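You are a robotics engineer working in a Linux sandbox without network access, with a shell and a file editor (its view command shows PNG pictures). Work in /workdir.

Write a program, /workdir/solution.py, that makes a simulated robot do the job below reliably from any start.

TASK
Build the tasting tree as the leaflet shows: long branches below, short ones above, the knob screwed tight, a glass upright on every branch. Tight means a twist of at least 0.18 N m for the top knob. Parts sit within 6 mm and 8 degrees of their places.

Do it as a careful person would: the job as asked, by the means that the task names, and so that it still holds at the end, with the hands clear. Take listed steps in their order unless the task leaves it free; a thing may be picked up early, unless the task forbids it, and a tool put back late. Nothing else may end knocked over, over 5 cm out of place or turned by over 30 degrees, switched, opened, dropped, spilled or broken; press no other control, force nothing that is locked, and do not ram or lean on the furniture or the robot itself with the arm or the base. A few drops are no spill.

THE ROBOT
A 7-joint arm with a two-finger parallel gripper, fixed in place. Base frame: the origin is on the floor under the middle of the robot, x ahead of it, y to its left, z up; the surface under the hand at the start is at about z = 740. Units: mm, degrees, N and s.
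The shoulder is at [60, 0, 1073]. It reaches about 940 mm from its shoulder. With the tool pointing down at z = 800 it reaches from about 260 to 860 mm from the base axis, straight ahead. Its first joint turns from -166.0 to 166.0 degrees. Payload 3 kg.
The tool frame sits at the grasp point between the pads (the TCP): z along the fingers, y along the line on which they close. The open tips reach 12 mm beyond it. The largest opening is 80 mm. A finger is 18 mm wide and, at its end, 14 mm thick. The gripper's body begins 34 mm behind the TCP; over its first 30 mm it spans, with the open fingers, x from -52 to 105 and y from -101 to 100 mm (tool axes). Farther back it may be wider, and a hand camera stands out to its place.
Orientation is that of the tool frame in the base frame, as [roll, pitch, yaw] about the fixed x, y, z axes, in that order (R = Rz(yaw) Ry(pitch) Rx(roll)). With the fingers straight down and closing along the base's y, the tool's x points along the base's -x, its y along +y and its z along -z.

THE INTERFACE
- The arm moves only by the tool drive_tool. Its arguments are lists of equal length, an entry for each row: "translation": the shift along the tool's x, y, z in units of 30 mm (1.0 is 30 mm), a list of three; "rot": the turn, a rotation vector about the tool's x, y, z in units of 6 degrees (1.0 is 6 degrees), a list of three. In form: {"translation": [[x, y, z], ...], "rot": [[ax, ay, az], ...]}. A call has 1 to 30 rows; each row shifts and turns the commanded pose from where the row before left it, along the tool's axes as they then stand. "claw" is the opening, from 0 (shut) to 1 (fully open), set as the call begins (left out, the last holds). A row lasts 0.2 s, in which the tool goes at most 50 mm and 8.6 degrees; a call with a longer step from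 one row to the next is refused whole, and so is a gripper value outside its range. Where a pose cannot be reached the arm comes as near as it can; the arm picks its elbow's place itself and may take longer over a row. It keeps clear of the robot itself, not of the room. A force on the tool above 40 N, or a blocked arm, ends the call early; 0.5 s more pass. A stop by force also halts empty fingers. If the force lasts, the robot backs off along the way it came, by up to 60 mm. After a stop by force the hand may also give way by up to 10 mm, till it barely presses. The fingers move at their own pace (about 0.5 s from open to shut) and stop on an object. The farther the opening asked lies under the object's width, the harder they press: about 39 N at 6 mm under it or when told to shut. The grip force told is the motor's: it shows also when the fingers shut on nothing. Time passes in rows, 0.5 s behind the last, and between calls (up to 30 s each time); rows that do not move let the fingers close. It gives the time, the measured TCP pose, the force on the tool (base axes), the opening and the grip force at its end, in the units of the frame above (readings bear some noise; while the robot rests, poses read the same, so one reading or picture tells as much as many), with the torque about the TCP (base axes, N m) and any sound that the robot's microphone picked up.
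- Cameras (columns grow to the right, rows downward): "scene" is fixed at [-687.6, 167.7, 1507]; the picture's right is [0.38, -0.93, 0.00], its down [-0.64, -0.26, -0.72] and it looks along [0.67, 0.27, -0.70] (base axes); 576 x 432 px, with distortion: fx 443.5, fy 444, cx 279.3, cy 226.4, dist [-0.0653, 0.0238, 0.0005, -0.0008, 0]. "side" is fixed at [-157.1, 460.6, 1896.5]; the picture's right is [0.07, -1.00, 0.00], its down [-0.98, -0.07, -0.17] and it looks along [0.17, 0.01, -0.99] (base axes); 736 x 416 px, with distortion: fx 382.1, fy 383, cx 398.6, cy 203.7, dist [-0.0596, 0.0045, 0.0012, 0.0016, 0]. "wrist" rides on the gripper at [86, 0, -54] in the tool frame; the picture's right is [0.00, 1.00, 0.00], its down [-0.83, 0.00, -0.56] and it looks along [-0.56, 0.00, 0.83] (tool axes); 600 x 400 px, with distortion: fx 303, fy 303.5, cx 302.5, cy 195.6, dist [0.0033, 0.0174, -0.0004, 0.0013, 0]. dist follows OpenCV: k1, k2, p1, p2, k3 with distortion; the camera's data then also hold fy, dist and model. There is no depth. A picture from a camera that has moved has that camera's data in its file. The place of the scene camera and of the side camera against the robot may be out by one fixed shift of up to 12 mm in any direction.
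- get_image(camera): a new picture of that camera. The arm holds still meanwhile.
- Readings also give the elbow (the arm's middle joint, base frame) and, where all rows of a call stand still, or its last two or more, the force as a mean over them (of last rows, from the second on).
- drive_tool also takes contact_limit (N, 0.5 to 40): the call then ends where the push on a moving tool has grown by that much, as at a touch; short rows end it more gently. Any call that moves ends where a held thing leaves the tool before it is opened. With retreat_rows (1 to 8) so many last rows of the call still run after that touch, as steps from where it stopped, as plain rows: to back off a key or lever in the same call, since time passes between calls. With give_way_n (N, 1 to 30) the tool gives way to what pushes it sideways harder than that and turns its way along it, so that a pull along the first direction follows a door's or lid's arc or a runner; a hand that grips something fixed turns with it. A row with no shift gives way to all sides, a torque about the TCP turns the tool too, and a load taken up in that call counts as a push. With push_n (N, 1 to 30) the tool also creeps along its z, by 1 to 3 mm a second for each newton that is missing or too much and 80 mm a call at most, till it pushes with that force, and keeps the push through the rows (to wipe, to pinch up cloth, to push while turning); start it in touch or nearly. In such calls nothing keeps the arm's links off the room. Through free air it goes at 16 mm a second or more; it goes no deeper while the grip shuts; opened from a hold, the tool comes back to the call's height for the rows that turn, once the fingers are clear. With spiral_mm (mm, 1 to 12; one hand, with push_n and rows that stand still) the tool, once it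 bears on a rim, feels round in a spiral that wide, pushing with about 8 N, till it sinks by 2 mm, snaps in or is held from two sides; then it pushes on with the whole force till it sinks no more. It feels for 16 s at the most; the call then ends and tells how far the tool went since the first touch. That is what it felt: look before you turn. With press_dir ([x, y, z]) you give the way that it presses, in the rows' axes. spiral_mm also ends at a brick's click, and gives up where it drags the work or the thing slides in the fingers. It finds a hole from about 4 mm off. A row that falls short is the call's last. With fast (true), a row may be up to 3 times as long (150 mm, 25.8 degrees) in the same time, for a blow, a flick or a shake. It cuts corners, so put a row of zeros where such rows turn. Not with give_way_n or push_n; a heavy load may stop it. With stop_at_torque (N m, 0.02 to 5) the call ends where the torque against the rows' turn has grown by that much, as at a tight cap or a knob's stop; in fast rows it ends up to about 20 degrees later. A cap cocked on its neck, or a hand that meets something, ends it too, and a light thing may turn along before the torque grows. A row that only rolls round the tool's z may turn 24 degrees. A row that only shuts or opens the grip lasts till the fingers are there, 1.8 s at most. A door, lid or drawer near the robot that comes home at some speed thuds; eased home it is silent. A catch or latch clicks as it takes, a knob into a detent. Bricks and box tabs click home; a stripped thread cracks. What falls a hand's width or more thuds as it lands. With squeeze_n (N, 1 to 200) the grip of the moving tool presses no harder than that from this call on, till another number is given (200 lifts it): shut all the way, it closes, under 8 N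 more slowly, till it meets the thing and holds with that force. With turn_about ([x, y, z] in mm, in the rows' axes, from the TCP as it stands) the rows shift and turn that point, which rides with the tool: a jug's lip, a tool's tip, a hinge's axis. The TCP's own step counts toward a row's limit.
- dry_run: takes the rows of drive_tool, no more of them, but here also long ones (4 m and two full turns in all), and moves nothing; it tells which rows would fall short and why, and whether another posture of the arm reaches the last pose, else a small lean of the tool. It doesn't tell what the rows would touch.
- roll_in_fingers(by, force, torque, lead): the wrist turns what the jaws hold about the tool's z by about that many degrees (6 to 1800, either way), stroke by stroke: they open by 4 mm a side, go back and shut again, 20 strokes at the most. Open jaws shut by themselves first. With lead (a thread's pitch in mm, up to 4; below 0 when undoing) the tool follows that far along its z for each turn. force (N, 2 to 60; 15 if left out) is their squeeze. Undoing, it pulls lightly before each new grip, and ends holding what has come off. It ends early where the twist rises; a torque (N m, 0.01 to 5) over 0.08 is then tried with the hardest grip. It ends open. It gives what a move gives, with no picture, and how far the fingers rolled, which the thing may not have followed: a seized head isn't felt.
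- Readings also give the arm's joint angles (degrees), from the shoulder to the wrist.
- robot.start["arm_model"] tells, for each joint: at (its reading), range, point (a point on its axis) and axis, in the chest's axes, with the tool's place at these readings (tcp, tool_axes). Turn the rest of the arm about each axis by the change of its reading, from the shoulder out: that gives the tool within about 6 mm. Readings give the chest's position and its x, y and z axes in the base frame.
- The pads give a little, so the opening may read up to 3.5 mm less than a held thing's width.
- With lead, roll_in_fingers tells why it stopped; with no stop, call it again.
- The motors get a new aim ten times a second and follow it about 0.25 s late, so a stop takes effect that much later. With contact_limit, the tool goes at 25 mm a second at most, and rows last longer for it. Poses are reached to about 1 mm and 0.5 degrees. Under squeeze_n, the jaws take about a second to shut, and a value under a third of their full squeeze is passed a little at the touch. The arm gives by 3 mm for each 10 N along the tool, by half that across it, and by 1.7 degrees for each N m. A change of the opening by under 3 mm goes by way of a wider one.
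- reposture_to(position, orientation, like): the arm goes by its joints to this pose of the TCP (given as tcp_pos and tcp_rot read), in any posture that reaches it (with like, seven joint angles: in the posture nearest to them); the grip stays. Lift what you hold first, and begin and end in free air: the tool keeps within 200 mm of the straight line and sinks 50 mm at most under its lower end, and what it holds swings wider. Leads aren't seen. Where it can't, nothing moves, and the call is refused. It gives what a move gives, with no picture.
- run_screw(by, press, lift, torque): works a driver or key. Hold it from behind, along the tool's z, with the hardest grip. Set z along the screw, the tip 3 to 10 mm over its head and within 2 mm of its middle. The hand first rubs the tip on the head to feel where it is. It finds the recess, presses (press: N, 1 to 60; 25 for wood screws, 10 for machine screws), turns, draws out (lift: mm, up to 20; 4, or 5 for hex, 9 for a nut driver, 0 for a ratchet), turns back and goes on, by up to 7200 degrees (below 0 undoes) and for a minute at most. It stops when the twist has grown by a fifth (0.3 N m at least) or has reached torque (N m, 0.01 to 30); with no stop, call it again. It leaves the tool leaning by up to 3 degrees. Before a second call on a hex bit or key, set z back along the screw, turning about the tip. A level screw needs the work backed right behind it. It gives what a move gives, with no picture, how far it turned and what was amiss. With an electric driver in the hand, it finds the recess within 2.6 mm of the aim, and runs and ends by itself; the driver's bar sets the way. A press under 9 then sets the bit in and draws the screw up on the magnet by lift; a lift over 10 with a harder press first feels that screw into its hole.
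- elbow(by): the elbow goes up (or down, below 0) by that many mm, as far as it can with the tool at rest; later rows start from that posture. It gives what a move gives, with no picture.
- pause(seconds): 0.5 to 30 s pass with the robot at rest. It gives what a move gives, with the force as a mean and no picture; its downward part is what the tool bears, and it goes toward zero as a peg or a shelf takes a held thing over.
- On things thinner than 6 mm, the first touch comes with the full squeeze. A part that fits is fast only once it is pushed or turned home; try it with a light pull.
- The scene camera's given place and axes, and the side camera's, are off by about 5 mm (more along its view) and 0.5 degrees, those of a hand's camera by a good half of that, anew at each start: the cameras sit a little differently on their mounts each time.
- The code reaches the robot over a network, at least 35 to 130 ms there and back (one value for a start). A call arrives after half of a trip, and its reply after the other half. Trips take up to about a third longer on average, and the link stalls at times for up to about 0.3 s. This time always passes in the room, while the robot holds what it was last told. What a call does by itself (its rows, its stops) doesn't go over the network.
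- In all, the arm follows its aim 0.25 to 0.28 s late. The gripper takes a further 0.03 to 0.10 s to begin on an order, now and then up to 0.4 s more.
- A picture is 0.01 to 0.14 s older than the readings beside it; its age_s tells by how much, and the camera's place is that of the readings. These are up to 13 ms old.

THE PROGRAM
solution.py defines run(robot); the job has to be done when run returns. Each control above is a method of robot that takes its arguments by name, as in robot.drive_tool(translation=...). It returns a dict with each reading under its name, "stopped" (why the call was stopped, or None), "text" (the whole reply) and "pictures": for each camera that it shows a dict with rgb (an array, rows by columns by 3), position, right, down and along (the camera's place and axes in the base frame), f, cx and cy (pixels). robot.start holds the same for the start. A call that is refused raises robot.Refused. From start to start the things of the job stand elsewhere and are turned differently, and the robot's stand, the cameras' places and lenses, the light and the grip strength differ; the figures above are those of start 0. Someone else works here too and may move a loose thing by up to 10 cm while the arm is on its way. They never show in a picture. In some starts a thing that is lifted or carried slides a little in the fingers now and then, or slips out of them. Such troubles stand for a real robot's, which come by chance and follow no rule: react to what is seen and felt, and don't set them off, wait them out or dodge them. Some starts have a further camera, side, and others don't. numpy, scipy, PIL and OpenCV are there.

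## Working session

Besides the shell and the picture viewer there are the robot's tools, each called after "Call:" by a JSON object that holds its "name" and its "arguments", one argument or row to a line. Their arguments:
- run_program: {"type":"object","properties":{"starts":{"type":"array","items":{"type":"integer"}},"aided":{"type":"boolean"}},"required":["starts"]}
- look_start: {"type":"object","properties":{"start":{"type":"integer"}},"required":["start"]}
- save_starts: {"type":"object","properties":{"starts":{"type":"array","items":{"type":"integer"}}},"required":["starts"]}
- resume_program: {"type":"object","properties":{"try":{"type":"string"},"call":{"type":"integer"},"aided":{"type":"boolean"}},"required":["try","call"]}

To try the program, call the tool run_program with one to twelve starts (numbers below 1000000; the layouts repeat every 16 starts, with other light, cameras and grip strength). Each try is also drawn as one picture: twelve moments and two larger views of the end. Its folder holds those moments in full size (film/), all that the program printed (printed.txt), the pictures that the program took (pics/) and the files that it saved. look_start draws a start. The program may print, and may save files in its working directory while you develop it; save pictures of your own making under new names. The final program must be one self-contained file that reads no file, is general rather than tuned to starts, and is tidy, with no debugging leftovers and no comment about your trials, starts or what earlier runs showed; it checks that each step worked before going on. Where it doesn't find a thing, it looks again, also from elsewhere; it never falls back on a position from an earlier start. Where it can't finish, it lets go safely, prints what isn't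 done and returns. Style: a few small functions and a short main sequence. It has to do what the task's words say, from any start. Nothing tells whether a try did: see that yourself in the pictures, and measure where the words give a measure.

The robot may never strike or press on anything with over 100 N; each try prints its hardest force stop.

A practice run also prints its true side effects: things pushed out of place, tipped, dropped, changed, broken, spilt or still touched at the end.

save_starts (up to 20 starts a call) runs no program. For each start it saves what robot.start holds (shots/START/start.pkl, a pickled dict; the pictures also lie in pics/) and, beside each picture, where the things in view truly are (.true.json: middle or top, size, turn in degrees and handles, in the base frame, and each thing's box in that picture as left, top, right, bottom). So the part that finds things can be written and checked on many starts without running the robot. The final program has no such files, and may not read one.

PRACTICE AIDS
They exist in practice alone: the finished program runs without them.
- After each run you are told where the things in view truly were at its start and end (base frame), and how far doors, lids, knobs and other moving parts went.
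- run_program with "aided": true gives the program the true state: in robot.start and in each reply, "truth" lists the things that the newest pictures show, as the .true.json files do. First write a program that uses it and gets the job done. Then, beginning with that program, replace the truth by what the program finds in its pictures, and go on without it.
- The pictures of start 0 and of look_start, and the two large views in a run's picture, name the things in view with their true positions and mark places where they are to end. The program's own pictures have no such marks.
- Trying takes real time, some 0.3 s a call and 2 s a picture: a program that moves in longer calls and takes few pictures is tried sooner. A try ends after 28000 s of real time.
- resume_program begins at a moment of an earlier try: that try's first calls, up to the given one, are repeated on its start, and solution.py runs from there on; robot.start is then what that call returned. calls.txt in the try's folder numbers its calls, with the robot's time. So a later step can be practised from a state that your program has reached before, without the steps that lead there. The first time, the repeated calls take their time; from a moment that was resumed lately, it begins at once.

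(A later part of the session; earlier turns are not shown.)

Call:
{"name": "run_program", "arguments": {
  "starts": [64,65,66,68,74,76,78,79]
}}

```text
start 64: the program ran to its end; ended at 1106 s after 461 calls; force stops 0; side effects: none; picture: runs/043_start64/film.png
truly, at the start (base frame, mm): tree foot middle [26.0, 573.0, 827.0], turned -9.0 degrees; trunk sleeve middle [222.0, 544.0, 775.0], turned -141.0 degrees; upper hub middle [28.0, 370.0, 752.0], turned 48.0 degrees; long branch middle [-280.0, 357.0, 755.0], turned 168.0 degrees; tasting glass middle [429.0, 474.0, 774.0], turned 180.0 degrees; long branch middle [-292.0, 569.0, 755.0], turned -83.0 degrees; tasting glass middle [556.0, 566.0, 774.0], turned 154.0 degrees; long branch middle [-275.0, 724.0, 755.0], turned -81.0 degrees; tasting glass middle [345.0, 373.0, 774.0], turned -39.0 degrees; long branch middle [-403.0, 580.0, 755.0], turned -53.0 degrees; tasting glass middle [220.0, 620.0, 774.0], turned 71.0 degrees; short branch middle [-164.0, 416.0, 755.0], turned 65.0 degrees; tasting glass middle [247.0, 411.0, 774.0], turned 111.0 degrees; short branch middle [-60.0, 400.0, 755.0], turned 95.0 degrees; tasting glass middle [155.0, 401.0, 774.0], turned -8.0 degrees; short branch middle [-133.0, 529.0, 755.0], turned -163.0 degrees
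truly, at the end (base frame, mm): tree foot middle [26.0, 573.0, 827.0], turned -9.0 degrees; trunk sleeve middle [26.0, 573.0, 844.0], turned -135.0 degrees; upper hub middle [26.0, 573.0, 891.0], turned 36.0 degrees; long branch middle [37.0, 645.0, 804.0], turned 81.0 degrees; tasting glass middle [-20.0, 634.0, 921.0], turned -145.0 degrees; long branch middle [98.0, 561.0, 804.0], turned -9.0 degrees; tasting glass middle [88.0, 618.0, 921.0], turned -155.0 degrees; long branch middle [14.0, 500.0, 804.0], turned -99.0 degrees; tasting glass middle [-36.0, 527.0, 921.0], turned 13.0 degrees; long branch middle [-47.0, 585.0, 804.0], turned 171.0 degrees; tasting glass middle [130.0, 557.0, 826.0], turned 123.0 degrees; short branch middle [-9.0, 620.0, 899.0], turned 126.0 degrees; tasting glass middle [43.0, 679.0, 826.0], turned -108.0 degrees; short branch middle [-22.0, 538.0, 899.0], turned -144.0 degrees; tasting glass middle [-79.0, 590.0, 826.0], turned 28.0 degrees; short branch middle [60.0, 525.0, 899.0], turned -54.0 degrees
8  0.09 -0.01] w 49.3 g 20.3 [ 0.05  0.54  0.8   0.3   0.1  -0.  ]  
   hyp 0 0.67 0.8
  inhand glass #106 [ 0.31 -0.43  0.39 -0.12 -0.32  0.  ] 0.67/105
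  refit foot #107 [ 0.02  0.48  0.    0.    0.   -0.1 ] 0.69/968
   hyp 0 0.72 0.5
  inhand glass #108 [ 0.26  0.06 -0.4   0.03 -0.03 -0.  ] 0.72/105
  tree under the hand 0.65/1002
pushed t 1014.9 F [0.7 0.6 0.1] w 49.3 g 20.4 [-0.31  0.01  0.66 -0.21  0.19  0.11] row 12: the force on the tool changed b 
  refit glass #109 [ 2.17  0.14 -0.76 -0.    0.64  0.  ] 0.68/100
CK p17_418 call 418 t 1019.3 real 1019
  refit glass #110 [-0.47 -0.47  0.    0.    0.    0.  ] 0.79/128
shut t 1031.3 F [ 0.07 -0.15  0.07] w 49.2 g 17.3 [ 0.39  0.29  0.3  -0.1   0.4  -0.1 ]  
   hyp 0 0.64 1.0
  inhand glass #111 [ 0.85 -0.07 -0.01  0.17 -0.19 -0.  ] 0.64/103
  refit foot #112 [ 0.53 -0.3   0.    0.    0.   -0.14] 0.68/853
   hyp 0 0.69 1.7
  inhand glass #113 [-0.18  0.37 -0.05 -0.63  0.14  0.  ] 0.69/103
  tree under the hand 0.67/900
pushed t 1049.8 F [-0.4  0.3  1. ] w 49.1 g 17.2 [-0.99 -0.49  0.67 -0.12  0.29 -0.12] row 13: the force on the tool changed b 
  refit glass #114 [-0.55  0.66  0.22  0.06  1.38 -0.  ] 0.72/100
CK p18_435 call 435 t 1054.2 real 1056
  refit glass #115 [-0.54 -0.96  0.    0.    0.    0.  ] 0.80/128
shut t 1066.4 F [-0.14  0.01 -0.07] w 51.3 g 19.5 [-0.14 -1.09  1.4  -0.1  -0.    0.1 ]  
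   hyp 0 0.7 0.5
  inhand glass #116 [ 0.45 -0.2  -0.   -0.1  -0.34 -0.  ] 0.70/110
  refit foot #117 [-0.02 -0.22  0.    0.    0.    0.05] 0.61/1439
   hyp 0 0.76 1.3
  inhand glass #118 [-0.84  0.28  0.72  0.27  0.31 -0.  ] 0.76/110
  tree under the hand 0.59/1024
pushed t 1085.9 F [-0.5  0.4  1.6] w 51.3 g 19.6 [ 0.4   0.14  1.43 -0.08  0.12  0.11] row 12: the force on the tool changed b 
  refit glass #119 [ 0.48 -0.28  0.3  -0.12  0.92 -0.  ] 0.68/100
  refit foot #120 [ 0.07 -0.1   0.    0.    0.    0.02] 0.63/7909
  refit glass #121 [ 0.28  0.58 -0.47 -0.05  0.67 -0.  ] 0.76/229
  refit glass #122 [ 2.31  0.28 -0.41 -0.08  0.27 -0.  ] 0.72/247
  refit glass #123 [ 1.02 -0.02 -0.98 -0.01  0.24 -0.  ] 0.76/194
  refit glass #124 [ 1.13 -0.38 -0.22 -0.04  0.21 -0.  ] 0.80/268
  refit glass #125 [ 0.15  0.09  0.23 -0.12  1.34 -0.  ] 0.78/348
  refit glass #126 [-0.6   0.76  0.38  0.06  1.42  0.  ] 0.76/373
  refit glass #127 [ 0.59  1.15  0.2   0.1   1.78 -0.  ] 0.79/321
  refit glass #128 [-0.66 -0.07 -0.01 -0.06  1.09 -0.  ] 0.77/380
The tree is built, with the knob tight and a glass on every branch.

start 65: the program ran to its end; ended at 1340 s after 558 calls; force stops 0; side effects: none; picture: runs/043_start65/film.png
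truly, at the start (base frame, mm): tree foot middle [100.0, 546.0, 827.0], turned -104.0 degrees; trunk sleeve middle [103.0, 354.0, 775.0], turned 120.0 degrees; upper hub middle [201.0, 362.0, 752.0], turned 15.0 degrees; long branch middle [-193.0, 391.0, 755.0], turned -96.0 degrees; tasting glass middle [364.0, 541.0, 774.0], turned 174.0 degrees; long branch middle [-361.0, 495.0, 755.0], turned 53.0 degrees; tasting glass middle [631.0, 608.0, 774.0], turned 86.0 degrees; long branch middle [-203.0, 515.0, 755.0], turned 168.0 degrees; tasting glass middle [292.0, 383.0, 774.0], turned 171.0 degrees; long branch middle [-209.0, 698.0, 755.0], turned -84.0 degrees; tasting glass middle [556.0, 369.0, 774.0], turned 99.0 degrees; short branch middle [-2.0, 380.0, 755.0], turned -169.0 degrees; tasting glass middle [440.0, 338.0, 774.0], turned -43.0 degrees; short branch middle [-54.0, 466.0, 755.0], turned 176.0 degrees; tasting glass middle [493.0, 511.0, 774.0], turned 86.0 degrees; short branch middle [-68.0, 554.0, 755.0], turned -171.0 degrees
truly, at the end (base frame, mm): tree foot middle [100.0, 546.0, 827.0], turned -104.0 degrees; trunk sleeve middle [100.0, 547.0, 844.0], turned 103.0 degrees; upper hub middle [100.0, 547.0, 891.0], turned 121.0 degrees; long branch middle [29.0, 564.0, 804.0], turned 166.0 degrees; tasting glass middle [-3.0, 571.0, 826.0], turned -169.0 degrees; long branch middle [118.0, 618.0, 804.0], turned 76.0 degrees; tasting glass middle [35.0, 507.0, 921.0], turned 164.0 degrees; long branch middle [172.0, 529.0, 804.0], turned -14.0 degrees; tasting glass middle [204.0, 523.0, 826.0], turned -157.0 degrees; long branch middle [83.0, 475.0, 804.0], turned -104.0 degrees; tasting glass middle [142.0, 480.0, 921.0], turned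 130.0 degrees; short branch middle [151.0, 577.0, 899.0], turned 31.0 degrees; tasting glass middle [62.0, 612.0, 921.0], turned 4.0 degrees; short branch middle [131.0, 496.0, 899.0], turned -59.0 degrees; tasting glass middle [75.0, 444.0, 826.0], turned 58.0 degrees; short branch middle [70.0, 597.0, 899.0], turned 121.0 degrees
.6 g 19.0 [-0.29  0.03  4.39 -0.19  0.03  0.41] row 9: the force on the tool changed by 
pushed t 1244.0 F [-0.1  0.  -0.1] w 49.3 g 18.6 [-0.99  0.03  0.19  0.15  0.23  0.11] row 6: the force on the tool changed by 
  refit glass #128 [-1.8   0.24  0.12  0.32  1.8   0.  ] 0.57/100
CK p17_513 call 513 t 1248.4 real 1302
  unwind [ 24.  -9.  50. 122.   8.  64. -51.] 1252.0 [ 73.  -6.   2. 122.   0.  63. -45.] 1254.2
  refit glass #129 [ 0.3  -0.19  0.    0.    0.    0.  ] 0.76/128
shut t 1264.9 F [-0.04  0.02  0.  ] w 50.8 g 18.6 [ 0.17 -0.79  0.62 -0.2   0.2  -0.2 ]  
   hyp 0 0.58 2.3
   hyp 1 0.58 2.3
   hyp 25 0.58 2.3
  inhand glass #130 [ 1.95  0.93 -0.51  0.55 -0.37 -0.  ] 0.58/108
  refit foot #131 [-3.14 -3.75  0.    0.    0.   -0.74] 0.58/1606
   hyp 0 0.72 2.0
  inhand glass #132 [-1.72 -0.64  0.83 -0.11  0.29 -0.  ] 0.72/109
  tree under the hand 0.64/867
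pushed t 1282.6 F [0.2 0.2 0.6] w 50.8 g 19.1 [ 0.52  0.39  0.53 -0.23 -0.17  0.08] row 12: the force on the tool changed b 
  refit glass #133 [ 1.87  0.87  0.86 -0.03  0.53  0.  ] 0.72/100
CK p18_532 call 532 t 1287.0 real 1338
  refit glass #134 [ 0.87 -1.72  0.    0.    0.    0.  ] 0.73/129
shut t 1298.7 F [-0.03  0.05 -0.05] w 50.7 g 19.0 [-0.86 -1.5   0.92  0.4   0.   -0.  ]  
   hyp 0 0.62 1.9
  inhand glass #135 [ 0.33  0.08  1.05  0.19 -0.72  0.08] 0.62/109
  refit foot #136 [0.33 1.54 0.   0.   0.   0.25] 0.57/721
   hyp 0 0.65 1.9
  inhand glass #137 [-1.83 -0.33 -0.02 -0.08  0.14 -0.03] 0.65/110
  tree under the hand 0.32/739
pushed t 1317.5 F [-0.3 -0.3  1.1] w 50.7 g 18.8 [ 0.37  0.41  2.45  0.13 -0.28 -0.12] row 12: the force on the tool changed b 
pushed t 1318.8 F [1.  0.6 1.5] w 50.7 g 18.9 [ 0.47  0.51  2.35  0.13 -0.28 -0.12] row 4: the force on the tool changed by 
  refit glass #138 [ 0.3  -2.83  1.23 -0.36  0.51  0.  ] 0.72/100
  refit foot #139 [0.06 0.64 0.   0.   0.   0.01] 0.57/7903
  refit glass #140 [ 0.91  1.29 -0.17  0.04  0.64 -0.  ] 0.69/221
  refit glass #141 [ 0.74  1.2  -0.39  0.01  0.79 -0.  ] 0.67/237
  refit glass #142 [ 1.25  1.04 -0.08  0.    0.56  0.  ] 0.72/182
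  refit glass #143 [-0.02 -0.13  1.02 -0.08  0.14 -0.  ] 0.78/262
  refit glass #144 [ 2.26  0.63  0.2   0.13  1.86 -0.  ] 0.68/353
  refit glass #145 [-0.87 -1.72 -0.6  -0.18  1.88 -0.  ] 0.67/374
  refit glass #146 [ 1.39  0.34  1.72  0.01 -0.17  0.  ] 0.72/341
  refit glass #147 [ 1.09  0.2   0.42 -0.17  0.96 -0.  ] 0.69/352
The tree is built, with the knob tight and a glass on every branch.

start 66: the program ran to its end; ended at 1209 s after 515 calls; force stops 0; side effects: none; picture: runs/043_start66/film.png
truly, at the start (base frame, mm): tree foot middle [479.0, 417.0, 827.0], turned -136.0 degrees; trunk sleeve middle [319.0, 453.0, 775.0], turned 158.0 degrees; upper hub middle [352.0, 356.0, 752.0], turned 38.0 degrees; long branch middle [74.0, 587.0, 755.0], turned 11.0 degrees; tasting glass middle [501.0, 184.0, 774.0], turned 151.0 degrees; long branch middle [165.0, 651.0, 755.0], turned 129.0 degrees; tasting glass middle [562.0, 104.0, 774.0], turned 148.0 degrees; long branch middle [243.0, 691.0, 755.0], turned 131.0 degrees; tasting glass middle [815.0, 50.0, 774.0], turned -164.0 degrees; long branch middle [394.0, 789.0, 755.0], turned 104.0 degrees; tasting glass middle [552.0, 261.0, 774.0], turned -105.0 degrees; short branch middle [463.0, 637.0, 755.0], turned 79.0 degrees; tasting glass middle [721.0, 256.0, 774.0], turned 140.0 degrees; short branch middle [217.0, 481.0, 755.0], turned 118.0 degrees; tasting glass middle [684.0, 36.0, 774.0], turned -157.0 degrees; short branch middle [287.0, 546.0, 755.0], turned -50.0 degrees
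truly, at the end (base frame, mm): tree foot middle [479.0, 416.0, 827.0], turned -136.0 degrees; trunk sleeve middle [479.0, 416.0, 844.0], turned 143.0 degrees; upper hub middle [480.0, 416.0, 891.0], turned 0.0 degrees; long branch middle [532.0, 468.0, 804.0], turned 44.0 degrees; tasting glass middle [404.0, 343.0, 826.0], turned 119.0 degrees; long branch middle [427.0, 365.0, 804.0], turned -136.0 degrees; tasting glass middle [481.0, 339.0, 921.0], turned 178.0 degrees; long branch middle [531.0, 364.0, 804.0], turned -46.0 degrees; tasting glass middle [403.0, 416.0, 921.0], turned -105.0 degrees; long branch middle [428.0, 469.0, 804.0], turned 134.0 degrees; tasting glass middle [554.0, 340.0, 826.0], turned -60.0 degrees; short branch middle [480.0, 357.0, 899.0], turned -90.0 degrees; tasting glass middle [556.0, 490.0, 826.0], turned -70.0 degrees; short branch middle [539.0, 416.0, 899.0], turned 0.0 degrees; tasting glass middle [480.0, 493.0, 921.0], turned -111.0 degrees; short branch middle [421.0, 417.0, 899.0], turned 180.0 degrees
.6 [-0.11  0.49  0.8  -0.1   0.2   0.3 ]  
   hyp 0 0.71 1.3
  inhand glass #114 [ 0.63 -0.84  0.25 -0.2  -0.57 -0.  ] 0.71/102
  refit foot #115 [-0.08  1.06  0.    0.    0.    0.13] 0.65/923
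   hyp 0 0.73 0.4
  inhand glass #116 [ 0.13  0.22 -0.22  0.2  -0.02 -0.  ] 0.73/102
  tree under the hand 0.64/951
pushed t 1118.9 F [0.5 0.9 0. ] w 48.7 g 18.2 [-0.41 -0.45 -0.38 -0.16 -0.05 -0.04] row 11: the force on the tool changed b 
  refit glass #117 [ 0.79  0.37 -0.83  0.05  1.09  0.  ] 0.74/100
CK p17_473 call 473 t 1123.2 real 1151
  refit glass #118 [ 0.89 -1.49  0.    0.    0.    0.  ] 0.56/129
shut t 1135.3 F [-0.07  0.04 -0.21] w 49.2 g 18.3 [-0.01  0.2   0.2   0.14 -0.1  -0.08]  
   hyp 0 0.59 1.2
   hyp 1 0.59 1.2
   hyp 25 0.59 1.2
  inhand glass #119 [-1.06 -0.46  0.06 -0.08  0.62 -0.07] 0.59/84
  refit foot #120 [-1.61  0.23  0.    0.    0.    0.11] 0.56/774
   hyp 0 0.66 1.1
  inhand glass #121 [-0.6   0.51 -0.25  0.01  0.52  0.01] 0.66/84
  tree under the hand 0.54/986
pushed t 1153.9 F [ 0.3 -0.1  0.7] w 49.2 g 18.3 [-0.07 -0.79  0.17 -0.1   0.07 -0.11] row 12: the force on the tool changed b 
  refit glass #122 [ 0.82 -0.94  0.64  0.38  2.11  0.  ] 0.70/100
CK p18_490 call 490 t 1158.5 real 1190
  refit glass #123 [-1.22  0.16  0.    0.    0.    0.  ] 0.78/128
shut t 1170.3 F [0.07 0.06 0.08] w 49.9 g 18.3 [ 0.81  0.3   0.    0.1  -0.1   0.2 ]  
   hyp 0 0.68 2.4
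  inhand glass #124 [ 2.28  0.3  -0.39  0.35 -1.02  0.  ] 0.68/106
  refit foot #125 [0.88 0.2  0.   0.   0.   0.06] 0.52/1399
   hyp 0 0.78 2.6
  inhand glass #126 [-2.29 -0.67  0.86 -0.21  0.81 -0.  ] 0.78/106
  tree under the hand 0.58/1083
pushed t 1189.1 F [ 0.  -0.8  1.2] w 49.9 g 18.1 [ 0.23  0.37  0.85  0.27 -0.07  0.2 ] row 13: the force on the tool changed b 
  refit glass #127 [ 0.32 -0.54 -0.39 -0.04  0.97  0.  ] 0.68/100
  refit foot #128 [-0.05 -0.27  0.    0.    0.    0.03] 0.60/7963
  refit glass #129 [ 1.54 -0.73 -0.37 -0.08  0.38  0.  ] 0.75/211
  refit glass #130 [ 1.69 -1.01 -1.11  0.01  0.56  0.  ] 0.78/252
  refit glass #131 [-0.34  0.34 -0.48 -0.09  0.38 -0.  ] 0.76/175
  refit glass #132 [ 0.72 -0.02  0.23 -0.02  0.43 -0.  ] 0.80/251
  refit glass #133 [ 1.37 -0.89  0.21 -0.08  1.12  0.  ] 0.72/346
  refit glass #134 [ 0.    0.95 -0.67 -0.02  1.49 -0.  ] 0.74/327
  refit glass #135 [ 0.74  0.52  0.4   0.09  0.67 -0.  ] 0.79/364
  refit glass #136 [ 0.25  1.19 -0.15  0.07  1.77 -0.  ] 0.75/327
The tree is built, with the knob tight and a glass on every branch.

start 68: the program ran to its end; ended at 1110 s after 486 calls; force stops 0; side effects: none; picture: runs/043_start68/film.png
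truly, at the start (base frame, mm): tree foot middle [191.0, 512.0, 827.0], turned -179.0 degrees; trunk sleeve middle [55.0, 425.0, 775.0], turned -85.0 degrees; upper hub middle [331.0, 389.0, 752.0], turned 179.0 degrees; long branch middle [-260.0, 418.0, 755.0], turned 13.0 degrees; tasting glass middle [383.0, 564.0, 774.0], turned 139.0 degrees; long branch middle [-274.0, 512.0, 755.0], turned 172.0 degrees; tasting glass middle [514.0, 552.0, 774.0], turned -35.0 degrees; long branch middle [-355.0, 664.0, 755.0], turned 112.0 degrees; tasting glass middle [554.0, 738.0, 774.0], turned -82.0 degrees; long branch middle [-253.0, 668.0, 755.0], turned -74.0 degrees; tasting glass middle [-13.0, 735.0, 774.0], turned 10.0 degrees; short branch middle [-71.0, 411.0, 755.0], turned 171.0 degrees; tasting glass middle [462.0, 686.0, 774.0], turned -101.0 degrees; short branch middle [-20.0, 562.0, 755.0], turned -94.0 degrees; tasting glass middle [410.0, 463.0, 774.0], turned 158.0 degrees; short branch middle [-120.0, 507.0, 755.0], turned 156.0 degrees
truly, at the end (base frame, mm): tree foot middle [191.0, 512.0, 827.0], turned -179.0 degrees; trunk sleeve middle [192.0, 512.0, 844.0], turned -84.0 degrees; upper hub middle [192.0, 512.0, 891.0], turned -134.0 degrees; long branch middle [118.0, 510.0, 804.0], turned -179.0 degrees; tasting glass middle [298.0, 515.0, 826.0], turned -176.0 degrees; long branch middle [265.0, 513.0, 804.0], turned 1.0 degrees; tasting glass middle [245.0, 566.0, 921.0], turned -35.0 degrees; long branch middle [190.0, 585.0, 804.0], turned 91.0 degrees; tasting glass middle [138.0, 457.0, 921.0], turned -159.0 degrees; long branch middle [193.0, 438.0, 804.0], turned -89.0 degrees; tasting glass middle [137.0, 565.0, 921.0],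 turned -5.0 degrees; short branch middle [151.0, 470.0, 899.0], turned -134.0 degrees; tasting glass middle [247.0, 459.0, 921.0], turned -86.0 degrees; short branch middle [234.0, 472.0, 899.0], turned -44.0 degrees; tasting glass middle [86.0, 510.0, 826.0], turned -141.0 degrees; short branch middle [232.0, 555.0, 899.0], turned 46.0 degrees
.8] w 49.6 g 17.4 [ 0.04 -0.91 13.42 -0.01  0.27 -0.15]  {'out of reach, approached as far as the arm can': "row 1 (row 1: the arm would meet the robot's body; short by 1.0 mm and 0.0 degrees)"}
Setback: the glass would not go in.
set down t 1010.0 F [1.  0.  0.2] w 49.3 g 17.6 [ 0.9  -0.09 -0.71  0.12  0.1  -0.06] row 9: the force on the tool changed by 
  unwind [-20. -16.  69. 122.  17.  65. -58.] 1021.1 [ 53.  -5.   2. 122.   0.  63. -45.] 1024.0
  refit foot #115 [ 1.06  0.42  0.    0.    0.   -0.1 ] 0.63/6652
  refit foot #116 [-1.1  -0.35  0.    0.    0.    0.09] 0.62/7665
  refit glass #117 [ 1.23  0.47 -0.21 -0.01  0.66  0.  ] 0.78/253
  refit glass #118 [ 1.39 -1.16 -0.54 -0.13  0.43  0.  ] 0.80/271
  refit glass #119 [ 0.66 -0.94 -0.08  0.08  0.87  0.  ] 0.75/293
  refit glass #120 [ 0.88 -0.52 -0.33  0.1   0.38  0.  ] 0.81/262
  refit glass #121 [-0.13 -0.85  2.25  0.1   0.74 -0.  ] 0.77/379
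  refit glass #122 [-0.59 -0.2   1.48  0.12  1.15  0.  ] 0.74/312
  refit glass #123 [-1.68 -1.15 -0.15  0.29  0.44  0.  ] 0.10/362
  refit glass #124 [ 0.36  0.87  1.62  0.08  1.37 -0.  ] 0.77/314
['g']
CK p18_460 call 460 t 1051.5 real 1148
  refit glass #125 [2.66 3.08 0.   0.   0.   0.  ] 0.62/129
shut t 1067.6 F [0.07 0.04 0.01] w 50.0 g 18.2 [-0.6  -2.1   0.69  0.07 -0.1  -0.15]  
   hyp 0 0.51 1.7
   hyp 1 0.53 12.0
   hyp 25 0.57 16.1
  inhand glass #126 [ 0.25  0.45  0.5  -0.1  -0.8  -0.09] 0.51/67
  refit foot #127 [ 0.23  0.55  0.    0.    0.   -0.29] 0.54/759
   hyp 0 0.57 2.5
   hyp 1 0.58 2.6
   hyp 25 0.58 2.6
  inhand glass #128 [-2.33  0.13  0.44  0.13  1.97  0.11] 0.57/65
  tree under the hand 0.53/973
pushed t 1086.2 F [0.3 0.3 1.4] w 50.0 g 18.4 [-0.   -0.05  0.97 -0.04  0.03 -0.1 ] row 13: the force on the tool changed b 
  refit glass #129 [ 0.29 -0.28  0.59  0.25  2.18  0.  ] 0.70/100
  refit foot #130 [ 0.05 -0.1   0.    0.    0.    0.02] 0.59/7781
  refit glass #131 [ 1.01  0.42  0.29 -0.04  0.62  0.  ] 0.78/253
  refit glass #132 [ 0.97 -1.02 -0.11  0.03  0.66  0.  ] 0.79/262
  refit glass #133 [ 0.35 -1.12  0.18  0.05  0.74  0.  ] 0.73/240
  refit glass #134 [ 0.63 -0.59 -0.03  0.02  0.42  0.  ] 0.80/235
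  refit glass #135 [-0.27 -1.08  2.45  0.01  0.75  0.  ] 0.77/378
  refit glass #136 [-0.95 -0.08  1.8   0.21  1.41 -0.  ] 0.74/318
  refit glass #137 [-0.16 -0.02  0.36  0.34  1.52  0.  ] 0.76/370
  refit glass #138 [ 0.35  0.91  1.59 -0.09  1.33 -0.  ] 0.78/314
The tree is built, with the knob tight and a glass on every branch.

start 74: the program ran to its end; ended at 1290 s after 428 calls; force stops 0; side effects: tr short on the floor; picture: runs/043_start74/film.png
truly, at the start (base frame, mm): tree foot middle [196.0, 616.0, 827.0], turned -3.0 degrees; trunk sleeve middle [-49.0, 514.0, 775.0], turned -11.0 degrees; upper hub middle [236.0, 475.0, 752.0], turned -86.0 degrees; long branch middle [-246.0, 519.0, 755.0], turned 99.0 degrees; tasting glass middle [496.0, 534.0, 774.0], turned 29.0 degrees; long branch middle [-131.0, 541.0, 755.0], turned 84.0 degrees; tasting glass middle [322.0, 704.0, 774.0], turned 71.0 degrees; long branch middle [22.0, 773.0, 755.0], turned 89.0 degrees; tasting glass middle [628.0, 455.0, 774.0], turned -12.0 degrees; long branch middle [-248.0, 705.0, 755.0], turned 114.0 degrees; tasting glass middle [362.0, 578.0, 774.0], turned 59.0 degrees; short branch middle [-105.0, 431.0, 755.0], turned 179.0 degrees; tasting glass middle [512.0, 644.0, 774.0], turned 157.0 degrees; short branch middle [25.0, 520.0, 755.0], turned 50.0 degrees; tasting glass middle [399.0, 777.0, 774.0], turned 78.0 degrees; short branch middle [38.0, 632.0, 755.0], turned -144.0 degrees
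truly, at the end (base frame, mm): tree foot middle [196.0, 616.0, 827.0], turned -3.0 degrees; trunk sleeve middle [-280.0, 641.0, 775.0], turned 5.0 degrees; upper hub middle [581.0, 520.0, 752.0], turned -45.0 degrees; long branch middle [123.0, 619.0, 805.0], turned 177.0 degrees; tasting glass middle [496.0, 534.0, 774.0], turned 29.0 degrees; long branch middle [-134.0, 437.0, 754.0], turned -81.0 degrees; tasting glass middle [322.0, 704.0, 774.0], turned 71.0 degrees; long branch middle [193.0, 543.0, 805.0], turned -93.0 degrees; tasting glass middle [628.0, 455.0, 774.0], turned -12.0 degrees; long branch middle [269.0, 613.0, 805.0], turned -3.0 degrees; tasting glass middle [362.0, 578.0, 774.0], turned 59.0 degrees; short branch middle [-24.0, 195.0, 57.0], turned 1.0 degrees; tasting glass middle [512.0, 644.0, 774.0], turned 157.0 degrees; short branch middle [25.0, 520.0, 755.0], turned 50.0 degrees; tasting glass middle [399.0, 777.0, 774.0], turned 78.0 degrees; short branch middle [-81.0, 646.0, 755.0], turned 102.0 degrees
'g', 'g', 'g', 'g', 'h', 'l']
Pushing a lying long branch.
tipped t 538.6 F [ 0.4 -0.4  0. ] w 0.1 g 30.7 [ 0.95  0.69  0.49 -0.3  -0.3  -0.33]  
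  fallen long branch #46 [  -9.96  -62.37    9.19 -129.34  -55.72   21.44] 0.68/925
Pushing a lying long branch.
tipped t 592.1 F [0.8 0.  0.5] w 0.1 g 30.7 [-0.72  0.67  0.29  0.1  -0.1   0.19]  
  fallen long branch #47 [ -41.17  -19.31    9.59 -136.74   25.84   -9.28] 0.65/895
Pushing a lying long branch.
tipped t 647.8 F [0.6 0.6 0.8] w 0.0 g 31.2 [ 0.51 -0.84 -0.71 -0.   -0.2  -0.01]  {'heard': 'thud, thud'}
  fallen long branch #48 [ -42.26   25.5     9.02 -109.34   93.73  -35.73] 0.62/821
CK p3_275 call 275 t 676.8 real 611
Setback: found no long branch that can be brought to the tree.
  refit foot #49 [-0.17 -0.41  0.    0.    0.   -0.12] 0.72/3238
  refit foot #50 [0.32 0.34 0.   0.   0.   0.04] 0.76/4087
  refit long branch #51 [ 3.99 -3.04  0.4   0.03  0.21 -4.38] 0.01/814
  fallen long branch #52 [ -16.87   60.09    8.42 -109.48   93.86  -36.13] 0.62/911
  fallen short branch #53 [  6.04  19.68 -12.26  55.5  -65.54 -50.07] 0.22/709
  fallen long branch #54 [  88.25   32.74   -3.47   12.16 -125.26  -95.18] 0.08/674
  fallen long branch #55 [ -14.19   38.43    6.04 -110.59   96.25  -34.37] 0.69/96
  fallen short branch #56 [-60.39  37.1  -14.69   0.     0.   -38.97] 0.00/0
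['s', 's', 's', 's', 'k', 'g', 'g', 'g', 'g', 'g', 'g', 'g', 'g', 'h', 'l', 'l', 's']
CK p3_350 call 350 t 964.0 real 955
Setback: found no long branch that can be brought to the tree.
  refit foot #57 [-0.32 -0.3   0.    0.    0.   -0.06] 0.72/3242
  refit foot #58 [0.3 0.2 0.  0.  0.  0.1] 0.76/4124
  refit long branch #59 [ 3.92 -2.53  0.27 -0.    0.27 -4.94] -0.01/800
  fallen long branch #60 [ -17.35   59.02    9.48 -109.51   93.95  -36.01] 0.63/908
  fallen long branch #61 [  0.38 -61.4    9.1   97.91 115.05  39.28] 0.09/404
  fallen long branch #62 [ 64.93  57.37  26.03 -78.92 144.73   4.83] 0.06/745
  fallen long branch #63 [ -21.97   31.67    4.63 -111.39   85.77  -38.67] 0.54/418
  fallen short branch #64 [-60.33  33.57 -15.34   0.     0.   -37.27] 0.63/66
['s', 's', 's', 's', 'k', 'g', 'g', 'g', 'g', 'g', 'g', 'g', 'g', 'h', 'l', 'l', 's']
CK p3_425 call 425 t 1273.3 real 1345
Setback: found no long branch that can be brought to the tree.
Not done: 1 x long branch not in place; 1 x sleeve not in place; 1 x hub not in place; 1 x knob not in place; 4 x short branch not in place; 8 x glass not in place; the knob is not tight.

start 76: the program ran to its end; ended at 1054 s after 437 calls; force stops 0; side effects: none; picture: runs/043_start76/film.png
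truly, at the start (base frame, mm): tree foot middle [50.0, 553.0, 827.0], turned 0.0 degrees; trunk sleeve middle [-164.0, 316.0, 775.0], turned -145.0 degrees; upper hub middle [93.0, 684.0, 752.0], turned 74.0 degrees; long branch middle [-342.0, 413.0, 755.0], turned -82.0 degrees; tasting glass middle [46.0, 350.0, 774.0], turned -38.0 degrees; long branch middle [-334.0, 686.0, 755.0], turned -175.0 degrees; tasting glass middle [500.0, 446.0, 774.0], turned 172.0 degrees; long branch middle [-30.0, 434.0, 755.0], turned 179.0 degrees; tasting glass middle [285.0, 370.0, 774.0], turned -163.0 degrees; long branch middle [-317.0, 568.0, 755.0], turned -166.0 degrees; tasting glass middle [487.0, 355.0, 774.0], turned 136.0 degrees; short branch middle [-90.0, 653.0, 755.0], turned -81.0 degrees; tasting glass middle [361.0, 618.0, 774.0], turned 118.0 degrees; short branch middle [-245.0, 472.0, 755.0], turned -171.0 degrees; tasting glass middle [346.0, 531.0, 774.0], turned -137.0 degrees; short branch middle [-112.0, 543.0, 755.0], turned -171.0 degrees
truly, at the end (base frame, mm): tree foot middle [50.0, 553.0, 827.0], turned 0.0 degrees; trunk sleeve middle [49.0, 552.0, 844.0], turned -130.0 degrees; upper hub middle [50.0, 553.0, 891.0], turned 135.0 degrees; long branch middle [-23.0, 553.0, 804.0], turned 180.0 degrees; tasting glass middle [-56.0, 552.0, 826.0], turned 6.0 degrees; long branch middle [50.0, 626.0, 804.0], turned 90.0 degrees; tasting glass middle [-4.0, 498.0, 921.0], turned -114.0 degrees; long branch middle [123.0, 553.0, 804.0], turned 0.0 degrees; tasting glass middle [105.0, 499.0, 921.0], turned -134.0 degrees; long branch middle [50.0, 480.0, 804.0], turned -90.0 degrees; tasting glass middle [105.0, 606.0, 921.0], turned 180.0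 degrees; short branch middle [92.0, 511.0, 899.0], turned -45.0 degrees; tasting glass middle [-3.0, 607.0, 921.0], turned 149.0 degrees; short branch middle [9.0, 511.0, 899.0], turned -135.0 degrees; tasting glass middle [51.0, 659.0, 826.0], turned -167.0 degrees; short branch middle [9.0, 595.0, 899.0], turned 135.0 degrees
 ]  
   hyp 0 0.71 1.2
  inhand glass #100 [ 1.07 -0.58  0.1  -0.43 -0.41  0.  ] 0.71/91
  refit foot #101 [-0.24 -0.01  0.    0.    0.   -0.  ] 0.67/887
   hyp 0 0.7 0.5
  inhand glass #102 [-0.14  0.1   0.41  0.05  0.06  0.  ] 0.70/87
  tree under the hand 0.67/893
pushed t 961.3 F [0. 0. 2.] w 48.6 g 19.3 [ 0.25  0.11  1.45 -0.01 -0.01  0.04] row 11: the force on the tool changed b 
  refit glass #103 [ 0.56 -0.01  0.42  0.01  0.96 -0.  ] 0.75/100
CK p17_393 call 393 t 965.6 real 1013
  refit glass #104 [1.15 0.14 0.   0.   0.   0.  ] 0.80/129
shut t 977.5 F [ 0.02 -0.14  0.08] w 50.2 g 20.2 [ 0.32 -0.41 -2.19  0.2  -0.2   0.  ]  
   hyp 0 0.68 1.0
  inhand glass #105 [ 0.92  0.45  0.18  0.15 -0.28  0.  ] 0.68/106
  refit foot #106 [-0.26  0.18  0.    0.    0.    0.16] 0.62/1377
   hyp 0 0.76 0.4
  inhand glass #107 [-0.06 -0.4  -0.08 -0.12  0.04  0.  ] 0.76/106
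  tree under the hand 0.62/983
pushed t 995.4 F [-0.6 -0.3  0.9] w 50.2 g 19.9 [-0.58  0.31 -0.08  0.19 -0.06  0.01] row 12: the force on the tool changed b 
  refit glass #108 [ 0.94  0.04 -1.08  0.13  1.28  0.  ] 0.69/99
CK p18_410 call 410 t 999.8 real 1049
  unwind [ 57.  -7.  38. 122.   5.  64. -49.] 1002.1 [ 93.  -5.   4. 122.   0.  63. -45.] 1003.9
  refit glass #109 [1.12 0.24 0.   0.   0.   0.  ] 0.81/128
shut t 1014.7 F [0.07 0.02 0.07] w 50.2 g 19.8 [-1.17  0.95 -0.89 -0.3   0.   -0.  ]  
   hyp 0 0.67 1.6
  inhand glass #110 [ 1.5   0.09 -0.12 -0.16 -0.21 -0.  ] 0.67/95
  refit foot #111 [ 0.01 -0.03  0.    0.    0.    0.07] 0.64/1193
   hyp 0 0.72 0.7
  inhand glass #112 [-0.33 -0.59  0.17 -0.39  0.13  0.  ] 0.72/101
  tree under the hand 0.56/1018
pushed t 1033.1 F [-0.2 -0.7  0.8] w 50.2 g 20.3 [-0.06  0.64  1.06 -0.04  0.16  0.23] row 12: the force on the tool changed b 
  refit glass #113 [ 0.55 -0.19  0.59 -0.01  0.71  0.  ] 0.68/100
  refit foot #114 [ 0.23 -0.12  0.    0.    0.   -0.06] 0.62/7934
  refit glass #115 [ 0.52 -0.28  0.08  0.    0.66  0.  ] 0.76/228
  refit glass #116 [ 0.02 -0.84 -1.36 -0.01  1.36  0.  ] 0.76/246
  refit glass #117 [1.07 0.83 0.   0.05 0.68 0.  ] 0.74/189
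  refit glass #118 [ 1.99 -0.06  1.15 -0.02 -0.35  0.  ] 0.82/245
  refit glass #119 [-0.27 -0.22  0.9  -0.    1.4   0.  ] 0.76/351
  refit glass #120 [-1.   -0.1   1.25 -0.12  1.57  0.  ] 0.74/340
  refit glass #121 [-0.17  0.5  -0.29  0.14  2.06  0.  ] 0.80/366
  refit glass #122 [ 0.43 -0.16  0.82 -0.21  1.16 -0.  ] 0.76/333
The tree is built, with the knob tight and a glass on every branch.

start 78: the program ran to its end; ended at 1343 s after 594 calls; force stops 0; side effects: none; picture: runs/043_start78/film.png
truly, at the start (base frame, mm): tree foot middle [139.0, 527.0, 827.0], turned -18.0 degrees; trunk sleeve middle [121.0, 348.0, 775.0], turned -62.0 degrees; upper hub middle [57.0, 377.0, 752.0], turned -83.0 degrees; long branch middle [-163.0, 339.0, 755.0], turned -162.0 degrees; tasting glass middle [274.0, 681.0, 774.0], turned -63.0 degrees; long branch middle [-151.0, 457.0, 755.0], turned -109.0 degrees; tasting glass middle [662.0, 360.0, 774.0], turned 0.0 degrees; long branch middle [-89.0, 722.0, 755.0], turned -24.0 degrees; tasting glass middle [426.0, 543.0, 774.0], turned 128.0 degrees; long branch middle [-209.0, 608.0, 755.0], turned 166.0 degrees; tasting glass middle [457.0, 406.0, 774.0], turned 30.0 degrees; short branch middle [-40.0, 365.0, 755.0], turned 12.0 degrees; tasting glass middle [244.0, 376.0, 774.0], turned -134.0 degrees; short branch middle [-39.0, 454.0, 755.0], turned 165.0 degrees; tasting glass middle [546.0, 488.0, 774.0], turned 179.0 degrees; short branch middle [-14.0, 601.0, 755.0], turned 98.0 degrees
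truly, at the end (base frame, mm): tree foot middle [139.0, 527.0, 827.0], turned -18.0 degrees; trunk sleeve middle [139.0, 526.0, 844.0], turned -83.0 degrees; upper hub middle [139.0, 527.0, 891.0], turned -153.0 degrees; long branch middle [70.0, 549.0, 804.0], turned 162.0 degrees; tasting glass middle [39.0, 559.0, 826.0], turned -36.0 degrees; long branch middle [209.0, 504.0, 804.0], turned -18.0 degrees; tasting glass middle [207.0, 562.0, 921.0], turned 73.0 degrees; long branch middle [163.0, 596.0, 804.0], turned 72.0 degrees; tasting glass middle [106.0, 426.0, 826.0], turned 95.0 degrees; long branch middle [116.0, 457.0, 804.0], turned -108.0 degrees; tasting glass middle [104.0, 596.0, 921.0], turned 72.0 degrees; short branch middle [86.0, 500.0, 899.0], turned -153.0 degrees; tasting glass middle [241.0, 494.0, 826.0], turned -124.0 degrees; short branch middle [112.0, 579.0, 899.0], turned 117.0 degrees; tasting glass middle [173.0, 460.0, 921.0], turned -155.0 degrees; short branch middle [166.0, 474.0, 899.0], turned -63.0 degrees
1  0.3  -0.24  0.  ] 0.69/110
  refit foot #129 [-0.22 -0.06  0.    0.    0.   -0.1 ] 0.63/1632
   hyp 0 0.74 1.3
  inhand glass #130 [-1.23 -0.33  0.28 -0.25  0.35 -0.  ] 0.74/110
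  tree under the hand 0.69/919
pushed t 1252.9 F [1.  0.  0.1] w 51.3 g 19.2 [-0.08  0.66  1.62 -0.14 -0.06 -0.11] row 11: the force on the tool changed b 
  refit glass #131 [-1.39  0.19  1.36 -0.03  0.45  0.  ] 0.74/100
CK p17_550 call 550 t 1257.2 real 1264
  refit glass #132 [ 0.43 -0.19  0.    0.    0.    0.  ] 0.78/129
shut t 1268.6 F [0.06 0.21 0.07] w 49.4 g 18.0 [ 0.24 -0.62 -0.02 -0.03 -0.   -0.2 ]  
   hyp 0 0.68 1.0
  inhand glass #133 [ 0.53 -0.01  0.55 -0.01 -0.44 -0.  ] 0.68/107
  refit foot #134 [-0.41  0.29  0.    0.    0.    0.08] 0.67/1000
   hyp 0 0.72 0.8
  inhand glass #135 [ 0.72  0.24 -0.05  0.12 -0.15  0.02] 0.72/105
  tree under the hand 0.53/851
pushed t 1287.3 F [0.2 0.4 0.6] w 49.5 g 18.0 [-0.18  0.09  2.9   0.    0.19  0.14] row 11: the force on the tool changed b 
pushed t 1288.6 F [-0.8  0.   1.1] w 49.5 g 18.2 [-0.08  0.49  2.7   0.    0.19  0.14] row 4: the force on the tool changed by 
  refit glass #136 [ 0.85 -1.22  1.13 -0.16  0.69  0.  ] 0.69/100
CK p18_569 call 569 t 1292.9 real 1306
  refit glass #137 [ 0.88 -0.08  0.    0.    0.    0.  ] 0.78/129
shut t 1305.3 F [-0.16  0.13  0.06] w 49.7 g 19.9 [ 0.3  -0.95  1.68  0.3  -0.1   0.1 ]  
   hyp 0 0.66 1.2
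  inhand glass #138 [-0.05  0.48  0.34  0.34 -0.45  0.  ] 0.66/100
  refit foot #139 [ 0.2  -0.07  0.    0.    0.    0.04] 0.67/1612
   hyp 0 0.74 0.6
  inhand glass #140 [-0.49 -0.06  0.19  0.03  0.32 -0.  ] 0.74/101
  tree under the hand 0.60/1067
pushed t 1323.5 F [-0.1 -0.6  0.5] w 49.1 g 18.7 [-0.09  0.48  1.42 -0.02 -0.05  0.07] row 12: the force on the tool changed b 
  refit glass #141 [ 0.17  0.5   1.27 -0.13  0.63 -0.  ] 0.71/100
  refit foot #142 [-0.1   0.05  0.    0.    0.    0.01] 0.62/7943
  refit glass #143 [ 1.31  0.32 -0.19 -0.09  0.49 -0.  ] 0.72/220
  refit glass #144 [-0.38  0.29  0.56 -0.09  0.35 -0.  ] 0.77/248
  refit glass #145 [ 1.36  0.09  1.08 -0.08 -0.31  0.  ] 0.75/186
  refit glass #146 [ 0.96 -0.33  1.24 -0.07  0.04 -0.  ] 0.80/263
  refit glass #147 [-0.32  0.34  1.23 -0.01  0.94  0.  ] 0.75/352
  refit glass #148 [ 0.24 -0.03  0.44 -0.05  1.71 -0.  ] 0.76/373
  refit glass #149 [-0.73  0.79  2.44  0.24  1.06  0.  ] 0.79/343
  refit glass #150 [-0.81  0.    1.5  -0.29  0.07 -0.  ] 0.74/358
The tree is built, with the knob tight and a glass on every branch.

start 79: the program ran to its end; ended at 1131 s after 484 calls; force stops 0; side effects: none; picture: runs/043_start79/film.png
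truly, at the start (base frame, mm): tree foot middle [267.0, 609.0, 827.0], turned 161.0 degrees; trunk sleeve middle [112.0, 523.0, 775.0], turned -6.0 degrees; upper hub middle [230.0, 459.0, 752.0], turned 99.0 degrees; long branch middle [-32.0, 540.0, 755.0], turned -163.0 degrees; tasting glass middle [416.0, 535.0, 774.0], turned 47.0 degrees; long branch middle [-236.0, 495.0, 755.0], turned 47.0 degrees; tasting glass middle [616.0, 553.0, 774.0], turned 32.0 degrees; long branch middle [-216.0, 607.0, 755.0], turned 178.0 degrees; tasting glass middle [464.0, 653.0, 774.0], turned -33.0 degrees; long branch middle [-275.0, 690.0, 755.0], turned -4.0 degrees; tasting glass middle [85.0, 738.0, 774.0], turned -172.0 degrees; short branch middle [122.0, 453.0, 755.0], turned -161.0 degrees; tasting glass middle [610.0, 666.0, 774.0], turned 55.0 degrees; short branch middle [-53.0, 441.0, 755.0], turned -36.0 degrees; tasting glass middle [513.0, 546.0, 774.0], turned -20.0 degrees; short branch middle [-40.0, 771.0, 755.0], turned 64.0 degrees
truly, at the end (base frame, mm): tree foot middle [267.0, 609.0, 827.0], turned 161.0 degrees; trunk sleeve middle [266.0, 608.0, 844.0], turned -24.0 degrees; upper hub middle [267.0, 608.0, 891.0], turned 26.0 degrees; long branch middle [337.0, 585.0, 804.0], turned -19.0 degrees; tasting glass middle [369.0, 574.0, 826.0], turned 88.0 degrees; long branch middle [291.0, 678.0, 804.0], turned 71.0 degrees; tasting glass middle [233.0, 677.0, 921.0], turned 73.0 degrees; long branch middle [243.0, 539.0, 804.0], turned -109.0 degrees; tasting glass middle [234.0, 508.0, 826.0], turned -110.0 degrees; long branch middle [198.0, 633.0, 804.0], turned 161.0 degrees; tasting glass middle [167.0, 642.0, 826.0], turned -167.0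 degrees; short branch middle [293.0, 555.0, 899.0], turned -64.0 degrees; tasting glass middle [338.0, 642.0, 921.0], turned 112.0 degrees; short branch middle [214.0, 582.0, 899.0], turned -154.0 degrees; tasting glass middle [302.0, 708.0, 826.0], turned 126.0 degrees; short branch middle [320.0, 634.0, 899.0], turned 26.0 degrees
t 1029.2 F [ 0.14  0.06 -0.32] w 49.4 g 16.4 [ 0.27  0.2  -0.11  0.   -0.1   0.17]  
   hyp 0 0.63 2.0
  inhand glass #109 [ 0.78 -0.59  0.36 -0.24 -1.26 -0.14] 0.63/83
  refit foot #110 [ 1.5  -0.05  0.    0.    0.    0.01] 0.71/405
   hyp 0 0.6 1.7
  inhand glass #111 [-0.87  0.13  0.16  0.02  1.24  0.02] 0.60/82
  tree under the hand 0.58/720
pushed t 1046.0 F [ 0.1 -0.7  1.6] w 49.3 g 16.3 [ 1.16 -0.24  1.78  0.14  0.16 -0.21] row 11: the force on the tool changed b 
  refit glass #112 [0.83 1.81 0.04 0.2  0.51 0.  ] 0.65/100
CK p17_442 call 442 t 1050.4 real 1105
  refit glass #113 [ 0.12 -0.76  0.    0.    0.    0.  ] 0.76/129
shut t 1060.7 F [0.03 0.32 0.03] w 51.2 g 16.1 [-0.04  1.68 -0.31 -0.13  0.   -0.2 ]  
   hyp 0 0.72 1.0
  inhand glass #114 [ 0.93 -0.1  -0.04  0.09 -0.47  0.02] 0.72/112
  refit foot #115 [0.24 1.34 0.   0.   0.   0.3 ] 0.67/557
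   hyp 0 0.71 0.6
  inhand glass #116 [-0.61  0.01  0.12 -0.02  0.14 -0.  ] 0.71/113
  tree under the hand 0.57/744
pushed t 1078.7 F [-0.6  0.2 -0.2] w 51.2 g 16.2 [-0.43 -0.05  1.64  0.14 -0.11 -0.06] row 11: the force on the tool changed b 
  refit glass #117 [ 1.14  0.25  0.8  -0.06  0.2   0.  ] 0.67/100
CK p18_459 call 459 t 1083.0 real 1146
  refit glass #118 [-0.16  0.39  0.    0.    0.   -0.  ] 0.75/129
shut t 1094.5 F [ 0.12  0.06 -0.01] w 50.8 g 16.0 [-0.02 -0.54 -0.41 -0.   -0.1  -0.09]  
   hyp 0 0.71 0.9
  inhand glass #119 [ 0.78 -0.46 -0.22 -0.14 -0.31 -0.  ] 0.71/107
  refit foot #120 [-0.7   0.85  0.    0.    0.    0.35] 0.70/977
   hyp 0 0.74 0.3
  inhand glass #121 [-0.28 -0.02  0.   -0.1   0.17  0.  ] 0.74/106
  tree under the hand 0.59/1016
pushed t 1111.5 F [-1.  -0.8  0.5] w 50.8 g 16.4 [-0.55  0.95  0.44 -0.18  0.03  0.08] row 12: the force on the tool changed b 
  refit glass #122 [ 0.62 -1.23 -0.68  0.1   1.34 -0.  ] 0.69/100
  refit foot #123 [-0.07 -0.04  0.    0.    0.    0.04] 0.62/7993
  refit glass #124 [ 1.9   0.62 -0.37 -0.    1.    0.  ] 0.76/223
  refit glass #125 [-0.16 -0.14  0.91 -0.05  0.64 -0.  ] 0.81/251
  refit glass #126 [-0.86  1.35 -0.39 -0.08  0.64 -0.  ] 0.77/182
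  refit glass #127 [ 0.83  1.48 -0.78  0.02  0.25  0.  ] 0.82/236
  refit glass #128 [ 0.72 -0.45  1.16 -0.05  0.62 -0.  ] 0.79/353
  refit glass #129 [ 0.01  0.38  1.58 -0.12  0.5  -0.  ] 0.75/331
  refit glass #130 [ 0.12 -0.12 -0.12  0.19  1.86  0.  ] 0.79/365
  refit glass #131 [-0.89 -0.25 -0.05 -0.15  1.92 -0.  ] 0.78/337
The tree is built, with the knob tight and a glass on every branch.
```

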